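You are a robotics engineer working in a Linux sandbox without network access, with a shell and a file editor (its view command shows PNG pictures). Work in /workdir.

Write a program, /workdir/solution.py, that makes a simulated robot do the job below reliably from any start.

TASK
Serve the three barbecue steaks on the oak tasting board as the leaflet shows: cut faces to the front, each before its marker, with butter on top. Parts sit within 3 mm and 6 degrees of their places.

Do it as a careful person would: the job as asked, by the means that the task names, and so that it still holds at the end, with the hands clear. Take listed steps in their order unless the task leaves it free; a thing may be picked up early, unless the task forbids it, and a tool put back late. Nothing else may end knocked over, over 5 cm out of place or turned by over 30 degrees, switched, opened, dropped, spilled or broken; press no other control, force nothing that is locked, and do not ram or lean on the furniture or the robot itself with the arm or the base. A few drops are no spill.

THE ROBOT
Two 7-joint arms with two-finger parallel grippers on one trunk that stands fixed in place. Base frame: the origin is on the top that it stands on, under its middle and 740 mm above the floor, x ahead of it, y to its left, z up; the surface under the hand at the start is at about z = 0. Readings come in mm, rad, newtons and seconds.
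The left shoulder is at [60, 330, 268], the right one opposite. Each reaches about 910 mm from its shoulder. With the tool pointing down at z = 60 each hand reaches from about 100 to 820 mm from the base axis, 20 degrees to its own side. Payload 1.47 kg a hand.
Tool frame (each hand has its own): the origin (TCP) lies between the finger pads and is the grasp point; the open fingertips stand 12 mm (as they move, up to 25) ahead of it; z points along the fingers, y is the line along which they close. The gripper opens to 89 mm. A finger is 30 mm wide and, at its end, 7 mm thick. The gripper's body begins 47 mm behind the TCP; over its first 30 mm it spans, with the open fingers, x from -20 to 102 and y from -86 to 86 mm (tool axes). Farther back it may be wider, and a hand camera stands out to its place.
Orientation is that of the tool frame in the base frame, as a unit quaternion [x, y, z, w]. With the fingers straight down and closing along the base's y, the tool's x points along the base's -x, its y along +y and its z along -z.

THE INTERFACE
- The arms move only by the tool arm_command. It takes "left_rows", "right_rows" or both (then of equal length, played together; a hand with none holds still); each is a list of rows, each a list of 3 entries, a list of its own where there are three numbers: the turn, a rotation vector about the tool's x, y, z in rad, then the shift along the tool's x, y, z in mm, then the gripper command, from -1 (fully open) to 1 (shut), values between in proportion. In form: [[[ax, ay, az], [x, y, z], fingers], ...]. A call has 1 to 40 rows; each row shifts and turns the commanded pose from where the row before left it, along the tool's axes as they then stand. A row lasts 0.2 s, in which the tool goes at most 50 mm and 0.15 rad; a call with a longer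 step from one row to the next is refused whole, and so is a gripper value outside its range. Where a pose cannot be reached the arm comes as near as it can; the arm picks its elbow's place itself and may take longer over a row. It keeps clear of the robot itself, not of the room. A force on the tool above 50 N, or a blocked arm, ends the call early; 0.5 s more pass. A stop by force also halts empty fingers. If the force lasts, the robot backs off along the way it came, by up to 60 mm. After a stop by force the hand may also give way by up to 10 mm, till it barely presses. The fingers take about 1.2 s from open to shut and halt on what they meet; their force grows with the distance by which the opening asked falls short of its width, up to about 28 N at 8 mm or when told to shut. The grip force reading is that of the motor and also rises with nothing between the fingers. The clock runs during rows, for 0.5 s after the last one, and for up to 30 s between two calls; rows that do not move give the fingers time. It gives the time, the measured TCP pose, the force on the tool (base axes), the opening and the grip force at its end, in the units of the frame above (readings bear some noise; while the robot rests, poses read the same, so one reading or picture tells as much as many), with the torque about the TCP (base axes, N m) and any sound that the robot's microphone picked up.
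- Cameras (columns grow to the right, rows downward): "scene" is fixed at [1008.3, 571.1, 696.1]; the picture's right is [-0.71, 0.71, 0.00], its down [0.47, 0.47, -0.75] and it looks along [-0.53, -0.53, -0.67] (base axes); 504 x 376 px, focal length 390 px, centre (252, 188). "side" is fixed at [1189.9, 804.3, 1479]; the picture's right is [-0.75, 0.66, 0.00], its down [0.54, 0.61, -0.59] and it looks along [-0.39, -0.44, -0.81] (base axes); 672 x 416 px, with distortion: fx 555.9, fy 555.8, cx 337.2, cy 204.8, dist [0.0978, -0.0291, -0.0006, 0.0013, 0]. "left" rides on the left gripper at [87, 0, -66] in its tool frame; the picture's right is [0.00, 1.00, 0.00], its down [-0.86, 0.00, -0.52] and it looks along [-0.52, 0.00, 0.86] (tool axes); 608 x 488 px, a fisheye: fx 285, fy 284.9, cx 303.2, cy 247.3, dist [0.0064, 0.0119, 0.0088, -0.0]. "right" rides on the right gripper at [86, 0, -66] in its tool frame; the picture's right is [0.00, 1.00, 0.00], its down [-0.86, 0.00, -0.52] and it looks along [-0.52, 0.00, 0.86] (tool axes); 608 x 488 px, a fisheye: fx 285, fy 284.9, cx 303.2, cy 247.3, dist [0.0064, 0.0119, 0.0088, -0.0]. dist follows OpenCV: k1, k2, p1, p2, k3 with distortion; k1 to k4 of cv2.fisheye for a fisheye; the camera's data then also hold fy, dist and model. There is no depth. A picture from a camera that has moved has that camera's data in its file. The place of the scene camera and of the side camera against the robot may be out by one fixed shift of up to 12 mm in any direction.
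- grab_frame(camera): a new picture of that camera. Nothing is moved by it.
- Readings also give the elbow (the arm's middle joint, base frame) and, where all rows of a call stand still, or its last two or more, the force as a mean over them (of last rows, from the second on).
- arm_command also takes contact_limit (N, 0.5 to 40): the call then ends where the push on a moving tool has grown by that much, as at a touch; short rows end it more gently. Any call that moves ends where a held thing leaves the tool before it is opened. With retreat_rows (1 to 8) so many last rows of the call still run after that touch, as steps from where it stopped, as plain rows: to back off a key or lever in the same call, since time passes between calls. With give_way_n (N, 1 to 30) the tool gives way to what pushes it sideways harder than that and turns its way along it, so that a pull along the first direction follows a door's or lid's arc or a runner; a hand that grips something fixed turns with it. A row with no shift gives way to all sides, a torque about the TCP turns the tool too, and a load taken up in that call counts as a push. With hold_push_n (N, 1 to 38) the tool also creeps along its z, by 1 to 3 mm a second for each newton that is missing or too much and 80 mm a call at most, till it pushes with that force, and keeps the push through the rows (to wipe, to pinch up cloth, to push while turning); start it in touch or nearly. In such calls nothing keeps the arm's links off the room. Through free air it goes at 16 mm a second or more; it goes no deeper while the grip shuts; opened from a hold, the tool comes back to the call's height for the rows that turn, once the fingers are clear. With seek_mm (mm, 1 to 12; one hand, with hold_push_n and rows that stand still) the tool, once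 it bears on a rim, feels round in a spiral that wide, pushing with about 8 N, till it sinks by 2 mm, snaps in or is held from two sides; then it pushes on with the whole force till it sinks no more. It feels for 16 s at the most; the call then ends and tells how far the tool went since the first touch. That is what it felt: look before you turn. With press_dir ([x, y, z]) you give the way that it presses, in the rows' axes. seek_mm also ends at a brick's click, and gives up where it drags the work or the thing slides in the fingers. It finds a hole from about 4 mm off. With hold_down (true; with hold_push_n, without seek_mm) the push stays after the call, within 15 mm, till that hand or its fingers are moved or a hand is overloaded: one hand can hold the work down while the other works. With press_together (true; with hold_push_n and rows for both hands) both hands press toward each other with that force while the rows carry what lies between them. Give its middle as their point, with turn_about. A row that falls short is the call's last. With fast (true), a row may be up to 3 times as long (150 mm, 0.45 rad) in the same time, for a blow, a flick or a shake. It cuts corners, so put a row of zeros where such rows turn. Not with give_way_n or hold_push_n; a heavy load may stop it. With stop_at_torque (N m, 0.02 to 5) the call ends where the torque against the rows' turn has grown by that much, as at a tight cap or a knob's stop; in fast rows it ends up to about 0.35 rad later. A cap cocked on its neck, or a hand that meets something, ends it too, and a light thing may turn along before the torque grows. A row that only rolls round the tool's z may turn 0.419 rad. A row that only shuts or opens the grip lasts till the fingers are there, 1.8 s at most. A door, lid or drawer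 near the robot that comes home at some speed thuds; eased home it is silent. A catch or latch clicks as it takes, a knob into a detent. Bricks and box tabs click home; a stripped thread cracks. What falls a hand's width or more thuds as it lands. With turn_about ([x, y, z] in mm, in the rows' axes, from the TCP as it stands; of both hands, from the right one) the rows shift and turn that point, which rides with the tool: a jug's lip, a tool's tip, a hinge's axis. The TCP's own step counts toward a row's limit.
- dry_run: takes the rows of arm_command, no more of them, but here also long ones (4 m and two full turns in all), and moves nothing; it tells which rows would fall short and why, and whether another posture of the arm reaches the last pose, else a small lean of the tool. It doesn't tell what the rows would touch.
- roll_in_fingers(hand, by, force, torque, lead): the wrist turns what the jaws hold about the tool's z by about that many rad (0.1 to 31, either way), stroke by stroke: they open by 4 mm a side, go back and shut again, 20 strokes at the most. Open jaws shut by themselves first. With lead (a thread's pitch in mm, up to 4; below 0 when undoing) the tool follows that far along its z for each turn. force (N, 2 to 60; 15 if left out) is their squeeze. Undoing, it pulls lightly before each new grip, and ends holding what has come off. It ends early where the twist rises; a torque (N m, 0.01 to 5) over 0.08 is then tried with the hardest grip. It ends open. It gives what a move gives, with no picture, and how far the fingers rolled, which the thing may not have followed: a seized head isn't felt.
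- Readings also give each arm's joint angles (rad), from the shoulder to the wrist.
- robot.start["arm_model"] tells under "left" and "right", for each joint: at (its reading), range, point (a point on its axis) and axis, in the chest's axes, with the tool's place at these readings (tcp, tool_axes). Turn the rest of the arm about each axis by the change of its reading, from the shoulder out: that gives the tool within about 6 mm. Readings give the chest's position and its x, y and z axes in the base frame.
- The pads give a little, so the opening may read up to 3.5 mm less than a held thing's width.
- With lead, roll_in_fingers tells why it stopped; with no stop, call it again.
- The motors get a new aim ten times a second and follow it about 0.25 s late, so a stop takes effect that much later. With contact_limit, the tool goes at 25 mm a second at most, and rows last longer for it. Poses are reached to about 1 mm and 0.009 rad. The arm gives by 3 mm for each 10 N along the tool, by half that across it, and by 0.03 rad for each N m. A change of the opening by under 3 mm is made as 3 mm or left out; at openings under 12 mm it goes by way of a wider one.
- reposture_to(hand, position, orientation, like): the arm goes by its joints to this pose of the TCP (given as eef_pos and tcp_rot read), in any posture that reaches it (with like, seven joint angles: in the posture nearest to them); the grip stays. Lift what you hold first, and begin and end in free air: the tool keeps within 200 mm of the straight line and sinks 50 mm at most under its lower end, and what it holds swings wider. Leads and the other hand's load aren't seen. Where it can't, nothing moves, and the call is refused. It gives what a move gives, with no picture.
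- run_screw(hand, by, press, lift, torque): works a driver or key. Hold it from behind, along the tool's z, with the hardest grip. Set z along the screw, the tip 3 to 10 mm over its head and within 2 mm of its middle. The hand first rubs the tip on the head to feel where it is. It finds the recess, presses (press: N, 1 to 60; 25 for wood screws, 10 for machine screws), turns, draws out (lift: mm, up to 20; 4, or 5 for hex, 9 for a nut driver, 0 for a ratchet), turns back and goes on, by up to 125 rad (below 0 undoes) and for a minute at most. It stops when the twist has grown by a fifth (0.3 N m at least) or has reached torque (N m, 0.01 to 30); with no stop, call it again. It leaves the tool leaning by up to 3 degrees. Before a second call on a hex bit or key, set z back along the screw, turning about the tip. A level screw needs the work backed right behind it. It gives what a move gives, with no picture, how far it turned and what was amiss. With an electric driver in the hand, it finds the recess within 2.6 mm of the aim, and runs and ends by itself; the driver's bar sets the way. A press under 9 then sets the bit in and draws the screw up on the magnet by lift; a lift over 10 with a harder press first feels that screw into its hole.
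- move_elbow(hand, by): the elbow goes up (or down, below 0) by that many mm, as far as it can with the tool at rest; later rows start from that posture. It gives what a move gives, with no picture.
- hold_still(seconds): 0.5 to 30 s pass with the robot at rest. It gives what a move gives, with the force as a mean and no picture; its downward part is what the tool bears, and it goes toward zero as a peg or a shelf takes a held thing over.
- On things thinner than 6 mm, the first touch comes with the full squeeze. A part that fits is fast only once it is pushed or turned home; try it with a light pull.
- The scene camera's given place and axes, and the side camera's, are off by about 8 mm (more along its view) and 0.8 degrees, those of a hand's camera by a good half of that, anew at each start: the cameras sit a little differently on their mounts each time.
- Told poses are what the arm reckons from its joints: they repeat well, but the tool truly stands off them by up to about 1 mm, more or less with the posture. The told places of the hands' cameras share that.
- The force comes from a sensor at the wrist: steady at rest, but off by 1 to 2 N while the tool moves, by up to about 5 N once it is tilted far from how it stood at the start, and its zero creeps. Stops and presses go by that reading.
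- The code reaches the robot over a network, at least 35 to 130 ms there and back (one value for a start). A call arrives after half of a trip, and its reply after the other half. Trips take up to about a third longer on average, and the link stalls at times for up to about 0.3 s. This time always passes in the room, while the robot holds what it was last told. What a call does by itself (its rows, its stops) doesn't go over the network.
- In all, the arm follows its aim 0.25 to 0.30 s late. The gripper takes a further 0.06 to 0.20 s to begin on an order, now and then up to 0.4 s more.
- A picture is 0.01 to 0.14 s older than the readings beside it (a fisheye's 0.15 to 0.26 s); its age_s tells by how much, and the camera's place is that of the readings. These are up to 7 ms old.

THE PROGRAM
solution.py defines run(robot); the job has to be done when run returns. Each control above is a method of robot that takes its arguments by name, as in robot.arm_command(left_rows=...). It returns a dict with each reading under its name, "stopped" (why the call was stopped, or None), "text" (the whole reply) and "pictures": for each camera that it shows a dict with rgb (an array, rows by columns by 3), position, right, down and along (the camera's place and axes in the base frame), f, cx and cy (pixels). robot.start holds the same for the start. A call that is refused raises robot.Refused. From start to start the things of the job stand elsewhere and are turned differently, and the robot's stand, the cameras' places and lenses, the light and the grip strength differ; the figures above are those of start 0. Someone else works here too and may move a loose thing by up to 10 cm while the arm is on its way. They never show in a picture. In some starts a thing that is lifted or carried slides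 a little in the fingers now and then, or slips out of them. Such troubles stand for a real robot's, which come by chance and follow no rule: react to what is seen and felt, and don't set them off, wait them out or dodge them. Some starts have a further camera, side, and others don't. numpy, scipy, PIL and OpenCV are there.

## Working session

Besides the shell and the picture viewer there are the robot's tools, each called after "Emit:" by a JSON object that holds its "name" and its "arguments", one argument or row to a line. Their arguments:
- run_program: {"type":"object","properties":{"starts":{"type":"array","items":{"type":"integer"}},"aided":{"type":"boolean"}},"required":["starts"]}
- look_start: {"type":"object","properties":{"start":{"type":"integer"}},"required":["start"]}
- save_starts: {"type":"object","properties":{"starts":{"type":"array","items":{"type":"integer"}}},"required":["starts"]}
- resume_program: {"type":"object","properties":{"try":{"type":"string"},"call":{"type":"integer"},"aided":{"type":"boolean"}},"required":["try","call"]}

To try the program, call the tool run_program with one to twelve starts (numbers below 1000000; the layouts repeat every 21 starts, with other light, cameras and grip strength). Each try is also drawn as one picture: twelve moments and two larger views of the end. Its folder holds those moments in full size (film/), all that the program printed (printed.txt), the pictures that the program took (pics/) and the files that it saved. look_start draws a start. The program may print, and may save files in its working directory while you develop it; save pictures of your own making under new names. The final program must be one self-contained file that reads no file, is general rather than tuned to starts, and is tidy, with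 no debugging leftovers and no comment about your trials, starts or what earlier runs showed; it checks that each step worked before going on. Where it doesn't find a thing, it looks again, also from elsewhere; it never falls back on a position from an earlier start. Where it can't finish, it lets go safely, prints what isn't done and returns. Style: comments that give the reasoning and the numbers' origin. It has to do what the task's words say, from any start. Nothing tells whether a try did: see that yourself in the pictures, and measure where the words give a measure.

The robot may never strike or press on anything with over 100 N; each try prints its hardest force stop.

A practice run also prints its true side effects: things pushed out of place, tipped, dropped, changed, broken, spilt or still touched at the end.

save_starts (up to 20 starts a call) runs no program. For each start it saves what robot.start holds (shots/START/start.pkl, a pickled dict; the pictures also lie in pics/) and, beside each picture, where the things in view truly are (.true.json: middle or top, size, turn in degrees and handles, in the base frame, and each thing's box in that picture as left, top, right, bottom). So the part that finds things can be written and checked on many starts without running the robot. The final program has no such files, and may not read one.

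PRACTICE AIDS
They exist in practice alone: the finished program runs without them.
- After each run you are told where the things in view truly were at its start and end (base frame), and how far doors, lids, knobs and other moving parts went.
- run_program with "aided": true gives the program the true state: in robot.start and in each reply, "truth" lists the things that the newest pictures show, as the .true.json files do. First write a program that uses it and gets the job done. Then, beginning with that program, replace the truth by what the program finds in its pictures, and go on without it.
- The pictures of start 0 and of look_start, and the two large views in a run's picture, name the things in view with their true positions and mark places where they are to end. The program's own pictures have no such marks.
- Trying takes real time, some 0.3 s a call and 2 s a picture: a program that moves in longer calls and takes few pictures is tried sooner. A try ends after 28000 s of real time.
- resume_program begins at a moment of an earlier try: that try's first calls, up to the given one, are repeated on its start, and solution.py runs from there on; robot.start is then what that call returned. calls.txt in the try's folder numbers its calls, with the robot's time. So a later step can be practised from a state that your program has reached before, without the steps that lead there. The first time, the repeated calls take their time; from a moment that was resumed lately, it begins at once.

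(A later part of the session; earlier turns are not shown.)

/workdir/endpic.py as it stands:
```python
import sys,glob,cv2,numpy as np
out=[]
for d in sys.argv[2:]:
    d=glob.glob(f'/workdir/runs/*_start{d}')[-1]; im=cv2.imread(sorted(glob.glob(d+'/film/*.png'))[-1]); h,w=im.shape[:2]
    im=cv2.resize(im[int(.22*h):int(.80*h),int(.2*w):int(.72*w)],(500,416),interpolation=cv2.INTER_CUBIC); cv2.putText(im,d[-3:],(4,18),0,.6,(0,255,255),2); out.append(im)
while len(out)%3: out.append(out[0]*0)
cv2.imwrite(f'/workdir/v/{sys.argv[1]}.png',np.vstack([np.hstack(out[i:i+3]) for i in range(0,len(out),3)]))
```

View /workdir/v/e350.png

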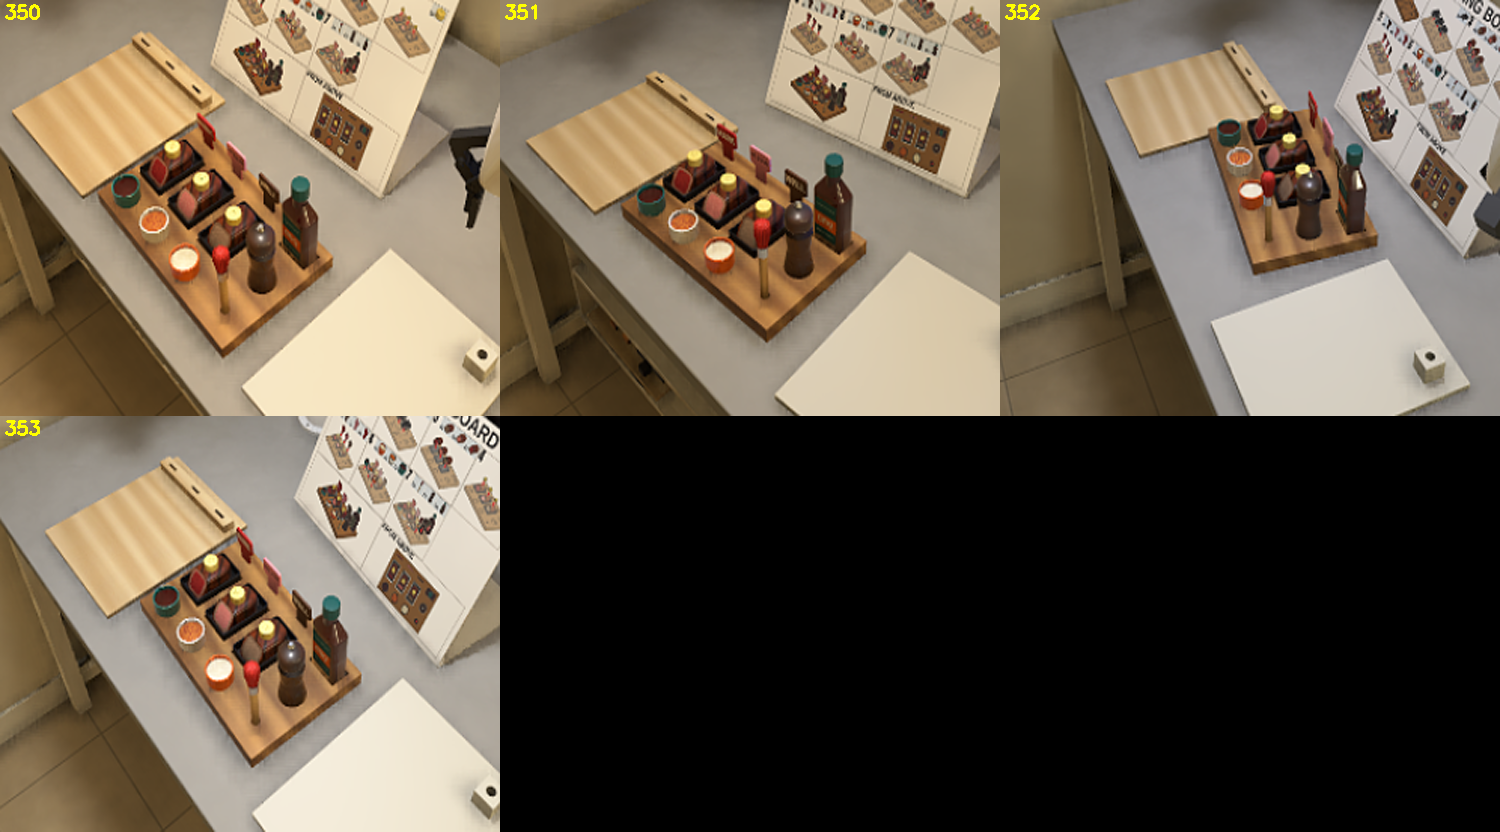

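Emit:
{"name": "run_program", "arguments": {
  "starts": [354,355,356,357,358,359,360,361]
}}

```text
start 354: the program ran to its end; ended at 1240 s after 757 calls; force stops 0; side effects: none; picture: runs/037_start354/film.png
truly, at the start (base frame, mm): oak tasting board middle [476.0, -1.0, 11.0], turned 91.0 degrees; cast iron dish middle [538.0, -457.0, 16.0], turned -10.0 degrees; rare steak middle [550.0, 320.0, 24.0], turned 90.0 degrees; herb butter round middle [656.0, 116.0, 7.0], turned -127.0 degrees; rare marker middle [415.0, -240.0, 43.0], turned 90.0 degrees; barbecue sauce dip middle [632.0, -386.0, 25.0], turned -100.0 degrees; cast iron dish middle [499.0, -336.0, 18.0], turned 3.0 degrees; medium steak middle [550.0, 400.0, 24.0], turned 90.0 degrees; herb butter round middle [687.0, 333.0, 12.0], turned 76.0 degrees; medium marker middle [415.0, -400.0, 43.0], turned 90.0 degrees; chili flakes dip middle [640.0, -228.0, 25.0], turned -142.0 degrees; cast iron dish middle [512.0, -240.0, 18.0], turned 90.0 degrees; well done steak middle [548.0, 231.0, 24.0], turned -161.0 degrees; herb butter round middle [659.0, 383.0, 16.0], turned 173.0 degrees; well done marker middle [415.0, -320.0, 43.0], turned 90.0 degrees; horseradish dip middle [667.0, -482.0, 16.0], turned 23.0 degrees
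truly, at the end (base frame, mm): oak tasting board middle [464.0, -8.0, 11.0], turned 88.0 degrees; cast iron dish middle [450.0, -50.0, 24.0], turned 88.0 degrees; rare steak middle [447.0, -130.0, 34.0], turned 87.0 degrees; herb butter round middle [446.0, -51.0, 55.0], turned -151.0 degrees; rare marker middle [373.0, -127.0, 38.0], turned 88.0 degrees; barbecue sauce dip middle [533.0, -133.0, 30.0], turned -72.0 degrees; cast iron dish middle [453.0, 30.0, 24.0], turned 88.0 degrees; medium steak middle [450.0, -50.0, 34.0], turned 88.0 degrees; herb butter round middle [449.0, 31.0, 55.0], turned 71.0 degrees; medium marker middle [376.0, -46.0, 38.0], turned -92.0 degrees; chili flakes dip middle [536.0, -53.0, 30.0], turned -115.0 degrees; cast iron dish middle [447.0, -129.0, 24.0], turned 88.0 degrees; well done steak middle [452.0, 30.0, 34.0], turned 88.0 degrees; herb butter round middle [442.0, -130.0, 55.0], turned 108.0 degrees; well done marker middle [380.0, 33.0, 38.0], turned 88.0 degrees; horseradish dip middle [539.0, 26.0, 30.0], turned 61.0 degrees
All parts are in their places.

start 355: the program ran to its end; ended at 1104 s after 722 calls; force stops 0; side effects: none; picture: runs/037_start355/film.png
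truly, at the start (base frame, mm): oak tasting board middle [501.0, -10.0, 11.0], turned 89.0 degrees; cast iron dish middle [504.0, -480.0, 14.0], turned 5.0 degrees; rare steak middle [550.0, 320.0, 24.0], turned 90.0 degrees; herb butter round middle [640.0, 240.0, 16.0], turned 90.0 degrees; rare marker middle [415.0, -246.0, 43.0], turned 92.0 degrees; barbecue sauce dip middle [628.0, -319.0, 25.0], turned 92.0 degrees; cast iron dish middle [497.0, -355.0, 18.0], turned -27.0 degrees; medium steak middle [550.0, 400.0, 24.0], turned 90.0 degrees; herb butter round middle [414.0, 324.0, 16.0], turned -109.0 degrees; medium marker middle [421.0, -406.0, 43.0], turned 92.0 degrees; chili flakes dip middle [625.0, -239.0, 25.0], turned 92.0 degrees; cast iron dish middle [512.0, -243.0, 18.0], turned 92.0 degrees; well done steak middle [538.0, 220.0, 24.0], turned -53.0 degrees; herb butter round middle [469.0, 404.0, 16.0], turned 25.0 degrees; well done marker middle [418.0, -326.0, 43.0], turned 92.0 degrees; horseradish dip middle [603.0, -414.0, 25.0], turned -16.0 degrees
truly, at the end (base frame, mm): oak tasting board middle [494.0, -13.0, 11.0], turned 89.0 degrees; cast iron dish middle [481.0, -54.0, 24.0], turned 89.0 degrees; rare steak middle [481.0, -135.0, 34.0], turned 90.0 degrees; herb butter round middle [475.0, -135.0, 55.0], turned 47.0 degrees; rare marker middle [406.0, -134.0, 38.0], turned 89.0 degrees; barbecue sauce dip middle [567.0, -135.0, 30.0], turned 114.0 degrees; cast iron dish middle [482.0, 25.0, 24.0], turned -91.0 degrees; medium steak middle [481.0, -55.0, 34.0], turned 90.0 degrees; herb butter round middle [476.0, -56.0, 55.0], turned 176.0 degrees; medium marker middle [407.0, -53.0, 38.0], turned -91.0 degrees; chili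 flakes dip middle [567.0, -55.0, 30.0], turned 106.0 degrees; cast iron dish middle [481.0, -134.0, 24.0], turned 89.0 degrees; well done steak middle [482.0, 26.0, 34.0], turned 90.0 degrees; herb butter round middle [479.0, 25.0, 55.0], turned -24.0 degrees; well done marker middle [408.0, 27.0, 38.0], turned -91.0 degrees; horseradish dip middle [568.0, 25.0, 30.0], turned 10.0 degrees
All parts are in their places.

start 356: the program ran to its end; ended at 1283 s after 833 calls; force stops 0; side effects: none; picture: runs/037_start356/film.png
truly, at the start (base frame, mm): oak tasting board middle [512.0, -15.0, 11.0], turned -151.0 degrees; cast iron dish middle [538.0, -477.0, 14.0], turned -23.0 degrees; rare steak middle [550.0, 320.0, 24.0], turned 90.0 degrees; herb butter round middle [624.0, 187.0, 7.0], turned -41.0 degrees; rare marker middle [415.0, -240.0, 43.0], turned 90.0 degrees; barbecue sauce dip middle [625.0, -320.0, 25.0], turned 90.0 degrees; cast iron dish middle [512.0, -320.0, 18.0], turned 90.0 degrees; medium steak middle [537.0, 405.0, 24.0], turned 68.0 degrees; herb butter round middle [489.0, 306.0, 16.0], turned -180.0 degrees; medium marker middle [415.0, -400.0, 43.0], turned 90.0 degrees; chili flakes dip middle [625.0, -240.0, 25.0], turned 90.0 degrees; cast iron dish middle [512.0, -240.0, 18.0], turned 90.0 degrees; well done steak middle [550.0, 240.0, 24.0], turned 90.0 degrees; herb butter round middle [632.0, 337.0, 16.0], turned -134.0 degrees; well done marker middle [415.0, -320.0, 43.0], turned 90.0 degrees; horseradish dip middle [697.0, -334.0, 20.0], turned -98.0 degrees
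truly, at the end (base frame, mm): oak tasting board middle [509.0, -23.0, 11.0], turned -152.0 degrees; cast iron dish middle [481.0, -51.0, 24.0], turned -152.0 degrees; rare steak middle [622.0, 23.0, 34.0], turned -152.0 degrees; herb butter round middle [483.0, -56.0, 55.0], turned 12.0 degrees; rare marker middle [657.0, -41.0, 38.0], turned 28.0 degrees; barbecue sauce dip middle [582.0, 100.0, 30.0], turned 71.0 degrees; cast iron dish middle [622.0, 24.0, 24.0], turned 28.0 degrees; medium steak middle [552.0, -13.0, 34.0], turned -152.0 degrees; herb butter round middle [625.0, 19.0, 55.0], turned 158.0 degrees; medium marker middle [586.0, -79.0, 38.0], turned -152.0 degrees; chili flakes dip middle [512.0, 62.0, 30.0], turned 178.0 degrees; cast iron dish middle [551.0, -14.0, 24.0], turned 28.0 degrees; well done steak middle [481.0, -51.0, 34.0], turned -152.0 degrees; herb butter round middle [554.0, -19.0, 55.0], turned -170.0 degrees; well done marker middle [515.0, -116.0, 38.0], turned 28.0 degrees; horseradish dip middle [441.0, 24.0, 30.0], turned 14.0 degrees
All parts are in their places.

start 357: the program ran to its end; ended at 1084 s after 718 calls; force stops 0; side effects: none; picture: runs/037_start357/film.png
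truly, at the start (base frame, mm): oak tasting board middle [495.0, 10.0, 11.0], turned 88.0 degrees; cast iron dish middle [565.0, -464.0, 15.0], turned 27.0 degrees; rare steak middle [550.0, 320.0, 24.0], turned 90.0 degrees; herb butter round middle [661.0, 227.0, 16.0], turned 126.0 degrees; rare marker middle [415.0, -240.0, 43.0], turned 90.0 degrees; barbecue sauce dip middle [610.0, -346.0, 25.0], turned -172.0 degrees; cast iron dish middle [512.0, -320.0, 18.0], turned 90.0 degrees; medium steak middle [550.0, 400.0, 24.0], turned 90.0 degrees; herb butter round middle [483.0, 254.0, 16.0], turned 158.0 degrees; medium marker middle [415.0, -400.0, 43.0], turned 90.0 degrees; chili flakes dip middle [625.0, -240.0, 25.0], turned 90.0 degrees; cast iron dish middle [512.0, -240.0, 18.0], turned 90.0 degrees; well done steak middle [550.0, 240.0, 24.0], turned 90.0 degrees; herb butter round middle [690.0, 384.0, 11.0], turned -109.0 degrees; well done marker middle [415.0, -320.0, 43.0], turned 90.0 degrees; horseradish dip middle [658.0, -419.0, 25.0], turned 63.0 degrees
truly, at the end (base frame, mm): oak tasting board middle [495.0, 10.0, 11.0], turned 88.0 degrees; cast iron dish middle [484.0, 48.0, 24.0], turned 88.0 degrees; rare steak middle [480.0, -112.0, 34.0], turned 88.0 degrees; herb butter round middle [477.0, -32.0, 55.0], turned 90.0 degrees; rare marker middle [406.0, -109.0, 38.0], turned 88.0 degrees; barbecue sauce dip middle [565.0, -114.0, 30.0], turned -146.0 degrees; cast iron dish middle [480.0, -112.0, 24.0], turned 88.0 degrees; medium steak middle [482.0, -31.0, 34.0], turned 88.0 degrees; herb butter round middle [475.0, -112.0, 55.0], turned 139.0 degrees; medium marker middle [408.0, -29.0, 38.0], turned -92.0 degrees; chili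 flakes dip middle [568.0, -34.0, 30.0], turned 114.0 degrees; cast iron dish middle [482.0, -32.0, 24.0], turned 88.0 degrees; well done steak middle [485.0, 48.0, 34.0], turned 88.0 degrees; herb butter round middle [481.0, 49.0, 55.0], turned -86.0 degrees; well done marker middle [411.0, 50.0, 38.0], turned 88.0 degrees; horseradish dip middle [570.0, 45.0, 30.0], turned 106.0 degrees
All parts are in their places.

start 358: the program ran to its end; ended at 1412 s after 866 calls; force stops 0; side effects: none; picture: runs/037_start358/film.png
truly, at the start (base frame, mm): oak tasting board middle [514.0, 38.0, 11.0], turned -14.0 degrees; cast iron dish middle [517.0, -447.0, 18.0], turned 161.0 degrees; rare steak middle [550.0, 320.0, 24.0], turned 90.0 degrees; herb butter round middle [659.0, 446.0, 12.0], turned 98.0 degrees; rare marker middle [417.0, -248.0, 43.0], turned 90.0 degrees; barbecue sauce dip middle [628.0, -327.0, 25.0], turned 90.0 degrees; cast iron dish middle [515.0, -328.0, 18.0], turned 90.0 degrees; medium steak middle [550.0, 400.0, 24.0], turned 90.0 degrees; herb butter round middle [650.0, 265.0, 16.0], turned 15.0 degrees; medium marker middle [418.0, -408.0, 43.0], turned 90.0 degrees; chili flakes dip middle [627.0, -247.0, 25.0], turned 90.0 degrees; cast iron dish middle [514.0, -248.0, 18.0], turned 90.0 degrees; well done steak middle [550.0, 240.0, 24.0], turned 90.0 degrees; herb butter round middle [354.0, 398.0, 7.0], turned 84.0 degrees; well done marker middle [418.0, -328.0, 43.0], turned 90.0 degrees; horseradish dip middle [682.0, -405.0, 25.0], turned -25.0 degrees
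truly, at the end (base frame, mm): oak tasting board middle [514.0, 38.0, 11.0], turned -14.0 degrees; cast iron dish middle [554.0, 41.0, 24.0], turned 166.0 degrees; rare steak middle [398.0, 80.0, 34.0], turned -14.0 degrees; herb butter round middle [555.0, 46.0, 55.0], turned 16.0 degrees; rare marker middle [417.0, 152.0, 38.0], turned -14.0 degrees; barbecue sauce dip middle [378.0, -2.0, 30.0], turned 139.0 degrees; cast iron dish middle [399.0, 81.0, 24.0], turned 166.0 degrees; medium steak middle [476.0, 60.0, 34.0], turned -15.0 degrees; herb butter round middle [400.0, 85.0, 55.0], turned -16.0 degrees; medium marker middle [495.0, 131.0, 38.0], turned 166.0 degrees; chili flakes dip middle [455.0, -22.0, 30.0], turned 136.0 degrees; cast iron dish middle [477.0, 61.0, 24.0], turned 165.0 degrees; well done steak middle [554.0, 40.0, 34.0], turned -15.0 degrees; herb butter round middle [477.0, 65.0, 55.0], turned 13.0 degrees; well done marker middle [572.0, 112.0, 38.0], turned -15.0 degrees; horseradish dip middle [533.0, -43.0, 30.0], turned 42.0 degrees
the well steak is not where it was
All parts are in their places.

start 359: the program ran to its end; ended at 1078 s after 729 calls; force stops 0; side effects: none; picture: runs/037_start359/film.png
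truly, at the start (base frame, mm): oak tasting board middle [476.0, -4.0, 11.0], turned 92.0 degrees; cast iron dish middle [498.0, -438.0, 18.0], turned -109.0 degrees; rare steak middle [555.0, 320.0, 24.0], turned 93.0 degrees; herb butter round middle [484.0, 231.0, 16.0], turned -31.0 degrees; rare marker middle [425.0, -235.0, 43.0], turned 86.0 degrees; barbecue sauce dip middle [643.0, -322.0, 25.0], turned 65.0 degrees; cast iron dish middle [516.0, -322.0, 18.0], turned 86.0 degrees; medium steak middle [558.0, 408.0, 24.0], turned 152.0 degrees; herb butter round middle [621.0, 298.0, 16.0], turned 164.0 degrees; medium marker middle [413.0, -395.0, 43.0], turned 86.0 degrees; chili flakes dip middle [634.0, -250.0, 25.0], turned 86.0 degrees; cast iron dish middle [521.0, -242.0, 18.0], turned 86.0 degrees; well done steak middle [560.0, 240.0, 24.0], turned 93.0 degrees; herb butter round middle [692.0, 330.0, 12.0], turned -46.0 degrees; well done marker middle [419.0, -315.0, 43.0], turned 86.0 degrees; horseradish dip middle [692.0, -408.0, 21.0], turned 180.0 degrees
truly, at the end (base frame, mm): oak tasting board middle [476.0, -4.0, 11.0], turned 92.0 degrees; cast iron dish middle [469.0, -127.0, 24.0], turned -88.0 degrees; rare steak middle [469.0, -127.0, 34.0], turned 93.0 degrees; herb butter round middle [461.0, -47.0, 55.0], turned 4.0 degrees; rare marker middle [395.0, -130.0, 38.0], turned 92.0 degrees; barbecue sauce dip middle [555.0, -123.0, 30.0], turned 76.0 degrees; cast iron dish middle [466.0, -47.0, 24.0], turned 92.0 degrees; medium steak middle [466.0, -47.0, 34.0], turned 93.0 degrees; herb butter round middle [464.0, -127.0, 55.0], turned 122.0 degrees; medium marker middle [392.0, -50.0, 38.0], turned -88.0 degrees; chili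 flakes dip middle [551.0, -42.0, 30.0], turned 101.0 degrees; cast iron dish middle [462.0, 34.0, 24.0], turned 92.0 degrees; well done steak middle [462.0, 33.0, 34.0], turned 93.0 degrees; herb butter round middle [458.0, 33.0, 55.0], turned -25.0 degrees; well done marker middle [388.0, 31.0, 38.0], turned 92.0 degrees; horseradish dip middle [548.0, 37.0, 30.0], turned -159.0 degrees
All parts are in their places.

start 360: the program ran to its end; ended at 1198 s after 782 calls; force stops 0; side effects: none; picture: runs/037_start360/film.png
truly, at the start (base frame, mm): oak tasting board middle [532.0, -5.0, 11.0], turned 97.0 degrees; cast iron dish middle [572.0, -407.0, 18.0], turned 76.0 degrees; rare steak middle [562.0, 321.0, 24.0], turned 92.0 degrees; herb butter round middle [673.0, 221.0, 16.0], turned 119.0 degrees; rare marker middle [415.0, -240.0, 43.0], turned 90.0 degrees; barbecue sauce dip middle [625.0, -320.0, 25.0], turned 90.0 degrees; cast iron dish middle [512.0, -320.0, 18.0], turned 90.0 degrees; medium steak middle [559.0, 401.0, 24.0], turned 92.0 degrees; herb butter round middle [677.0, 357.0, 16.0], turned 31.0 degrees; medium marker middle [415.0, -400.0, 43.0], turned 90.0 degrees; chili flakes dip middle [600.0, -248.0, 25.0], turned 105.0 degrees; cast iron dish middle [512.0, -240.0, 18.0], turned 90.0 degrees; well done steak middle [565.0, 241.0, 24.0], turned 92.0 degrees; herb butter round middle [354.0, 332.0, 7.0], turned -44.0 degrees; well done marker middle [415.0, -320.0, 43.0], turned 90.0 degrees; horseradish dip middle [675.0, -475.0, 16.0], turned 70.0 degrees
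truly, at the end (base frame, mm): oak tasting board middle [532.0, -5.0, 11.0], turned 97.0 degrees; cast iron dish middle [515.0, 30.0, 24.0], turned 97.0 degrees; rare steak middle [536.0, -129.0, 34.0], turned 97.0 degrees; herb butter round middle [521.0, -51.0, 55.0], turned 84.0 degrees; rare marker middle [462.0, -138.0, 38.0], turned 97.0 degrees; barbecue sauce dip middle [620.0, -117.0, 30.0], turned 108.0 degrees; cast iron dish middle [535.0, -128.0, 24.0], turned 97.0 degrees; medium steak middle [525.0, -48.0, 34.0], turned 97.0 degrees; herb butter round middle [511.0, 29.0, 55.0], turned 25.0 degrees; medium marker middle [452.0, -58.0, 38.0], turned -83.0 degrees; chili flakes dip middle [610.0, -38.0, 30.0], turned 126.0 degrees; cast iron dish middle [525.0, -49.0, 24.0], turned 97.0 degrees; well done steak middle [516.0, 30.0, 34.0], turned 97.0 degrees; herb butter round middle [531.0, -129.0, 55.0], turned -76.0 degrees; well done marker middle [442.0, 22.0, 38.0], turned 97.0 degrees; horseradish dip middle [600.0, 41.0, 30.0], turned 120.0 degrees
All parts are in their places.

start 361: the program ran to its end; ended at 1323 s after 805 calls; force stops 0; side effects: none; picture: runs/037_start361/film.png
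truly, at the start (base frame, mm): oak tasting board middle [476.0, -13.0, 11.0], turned 94.0 degrees; cast iron dish middle [508.0, -420.0, 18.0], turned 171.0 degrees; rare steak middle [550.0, 320.0, 24.0], turned 90.0 degrees; herb butter round middle [671.0, 232.0, 16.0], turned -19.0 degrees; rare marker middle [415.0, -240.0, 43.0], turned 90.0 degrees; barbecue sauce dip middle [625.0, -320.0, 25.0], turned 90.0 degrees; cast iron dish middle [512.0, -320.0, 18.0], turned 90.0 degrees; medium steak middle [550.0, 400.0, 24.0], turned 90.0 degrees; herb butter round middle [638.0, 356.0, 16.0], turned -14.0 degrees; medium marker middle [415.0, -400.0, 43.0], turned 90.0 degrees; chili flakes dip middle [625.0, -240.0, 25.0], turned 90.0 degrees; cast iron dish middle [512.0, -240.0, 18.0], turned 90.0 degrees; well done steak middle [550.0, 240.0, 24.0], turned 90.0 degrees; herb butter round middle [465.0, 393.0, 16.0], turned -82.0 degrees; well done marker middle [415.0, -320.0, 43.0], turned 90.0 degrees; horseradish dip middle [668.0, -477.0, 16.0], turned 126.0 degrees
truly, at the end (base frame, mm): oak tasting board middle [476.0, -13.0, 11.0], turned 94.0 degrees; cast iron dish middle [462.0, 24.0, 24.0], turned -87.0 degrees; rare steak middle [472.0, -137.0, 34.0], turned 94.0 degrees; herb butter round middle [462.0, -56.0, 55.0], turned -62.0 degrees; rare marker middle [398.0, -140.0, 38.0], turned 94.0 degrees; barbecue sauce dip middle [557.0, -130.0, 30.0], turned 117.0 degrees; cast iron dish middle [472.0, -136.0, 24.0], turned 94.0 degrees; medium steak middle [467.0, -56.0, 34.0], turned 93.0 degrees; herb butter round middle [467.0, -137.0, 55.0], turned -68.0 degrees; medium marker middle [391.0, -61.0, 38.0], turned -86.0 degrees;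 chili flakes dip middle [553.0, -50.0, 30.0], turned 96.0 degrees; cast iron dish middle [467.0, -56.0, 24.0], turned 93.0 degrees; well done steak middle [462.0, 24.0, 34.0], turned 94.0 degrees; herb butter round middle [458.0, 23.0, 55.0], turned -109.0 degrees; well done marker middle [388.0, 20.0, 38.0], turned 94.0 degrees; horseradish dip middle [547.0, 29.0, 30.0], turned -168.0 degrees
the chili dip is not where it was
All parts are in their places.
```

```bash
cd /workdir && export OMP_NUM_THREADS=1 OPENBLAS_NUM_THREADS=1 && cat >> ends.txt <<'E'
354 464,-8,11,88 | 450,-50,24,88 447,-130,34,87 446,-51,55,0 373,-127,38,88 533,-133,30,0 453,30,24,88 450,-50,34,88 449,31,55,0 376,-46,38,-92 536,-53,30,0 447,-129,24,88 452,30,34,88 442,-130,55,0 380,33,38,88 539,26,30,0
355 494,-13,11,89 | 481,-54,24,89 481,-135,34,90 475,-135,55,0 406,-134,38,89 567,-135,30,0 482,25,24,-91 481,-55,34,90 476,-56,55,0 407,-53,38,-91 567,-55,30,0 481,-134,24,89 482,26,34,90 479,25,55,0 408,27,38,-91 568,25,30,0
356 509,-23,11,-152 | 481,-51,24,-152 622,23,34,-152 483,-56,55,0 657,-41,38,28 582,100,30,0 622,24,24,28 552,-13,34,-152 625,19,55,0 586,-79,38,-152 512,62,30,0 551,-14,24,28 481,-51,34,-152 554,-19,55,0 515,-116,38,28 441,24,30,0
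357 495,10,11,88 | 484,48,24,88 480,-112,34,88 477,-32,55,0 406,-109,38,88 565,-114,30,0 480,-112,24,88 482,-31,34,88 475,-112,55,0 408,-29,38,-92 568,-34,30,0 482,-32,24,88 485,48,34,88 481,49,55,0 411,50,38,88 570,45,30,0
358 514,38,11,-14 | 554,41,24,166 398,80,34,-14 555,46,55,0 417,152,38,-14 378,-2,30,0 399,81,24,166 476,60,34,-15 400,85,55,0 495,131,38,166 455,-22,30,0 477,61,24,165 554,40,34,-15 477,65,55,0 572,112,38,-15 533,-43,30,0
359 476,-4,11,92 | 469,-127,24,-88 469,-127,34,93 461,-47,55,0 395,-130,38,92 555,-123,30,0 466,-47,24,92 466,-47,34,93 464,-127,55,0 392,-50,38,-88 551,-42,30,0 462,34,24,92 462,33,34,93 458,33,55,0 388,31,38,92 548,37,30,0
360 532,-5,11,97 | 515,30,24,97 536,-129,34,97 521,-51,55,0 462,-138,38,97 620,-117,30,0 535,-128,24,97 525,-48,34,97 511,29,55,0 452,-58,38,-83 610,-38,30,0 525,-49,24,97 516,30,34,97 531,-129,55,0 442,22,38,97 600,41,30,0
361 476,-13,11,94 | 462,24,24,-87 472,-137,34,94 462,-56,55,0 398,-140,38,94 557,-130,30,0 472,-136,24,94 467,-56,34,93 467,-137,55,0 391,-61,38,-86 553,-50,30,0 467,-56,24,93 462,24,34,94 458,23,55,0 388,20,38,94 547,29,30,0
E
python ends.py 354; python tall.py 354 355 356 357 358 359 360 361; python endpic.py e354 354 355 356 357 358 359 360 361
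```

```text
354 dish 0.8/0 steak 1.1/1 butter 1.6/0 marker 1.1/0 dip 0.8/0 | unrefined worst 1.7
355 dish 0.6/0 steak 0.7/0 butter 2.1/0 marker 0.8/0 dip 0.4/0 | unrefined worst 1.7
356 dish 0.7/0 steak 0.9/0 butter 0.7/0 marker 1.1/0 dip 0.7/0 | unrefined worst 1.1
357 dish 0.5/0 steak 1.0/0 butter 2.1/0 marker 0.9/0 dip 0.6/0 | unrefined worst 1.7
358 dish 0.5/0 steak 1.5/0 butter 1.2/0 marker 1.3/0 dip 0.7/0 | unrefined worst 2.3
359 dish 0.7/0 steak 0.7/0 butter 1.0/0 marker 0.8/0 dip 0.8/0 | unrefined worst 1.5
360 dish 0.7/0 steak 1.5/0 butter 2.0/0 marker 0.9/0 dip 0.5/0 | unrefined worst 2.4
361 dish 0.4/1 steak 1.3/1 butter 1.5/0 marker 1.9/0 dip 0.7/0 | unrefined worst 2.1
dish mean [-0.06 -0.1 ] sd [0.4  0.27]
steak mean [-0.29 -0.3 ] sd [0.56 0.51]
butter mean [-0.45 -0.49] sd [0.67 0.7 ]
marker mean [ 0.13 -0.25] sd [0.55 0.63]
dip mean [-0.03  0.13] sd [0.38 0.32]
354 4 views: bottle 1.4 mm 1.9 deg (0.56) | mill 0.6 mm 0.9 deg (0.50) | brush 0.2 mm 0.5 deg (0.55)
355 4 views: bottle 1.7 mm 2.3 deg (0.53) | mill 0.8 mm 0.9 deg (0.51) | brush 0.1 mm 0.4 deg (0.58)
356 4 views: bottle 1.4 mm 3.3 deg (0.53) | mill 1.0 mm 1.2 deg (0.50) | brush 2.3 mm 1.3 deg (0.61)
357 4 views: bottle 0.7 mm 4.3 deg (0.42) | mill 0.3 mm 0.2 deg (0.39) | brush 1.2 mm 0.2 deg (0.49)
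358 4 views: bottle 1.0 mm 0.2 deg (0.46) | mill 1.1 mm 0.1 deg (0.39) | brush 1.1 mm 0.5 deg (0.48)
359 4 views: bottle 1.4 mm 2.5 deg (0.52) | mill 0.7 mm 0.9 deg (0.52) | brush 0.4 mm 0.3 deg (0.56)
360 4 views: bottle 2.1 mm 3.3 deg (0.55) | mill 1.0 mm 1.2 deg (0.52) | brush 0.5 mm 0.3 deg (0.55)
361 4 views: bottle 2.7 mm 3.2 deg (0.53) | mill 1.5 mm 1.0 deg (0.50) | brush 0.9 mm 0.2 deg (0.55)
```

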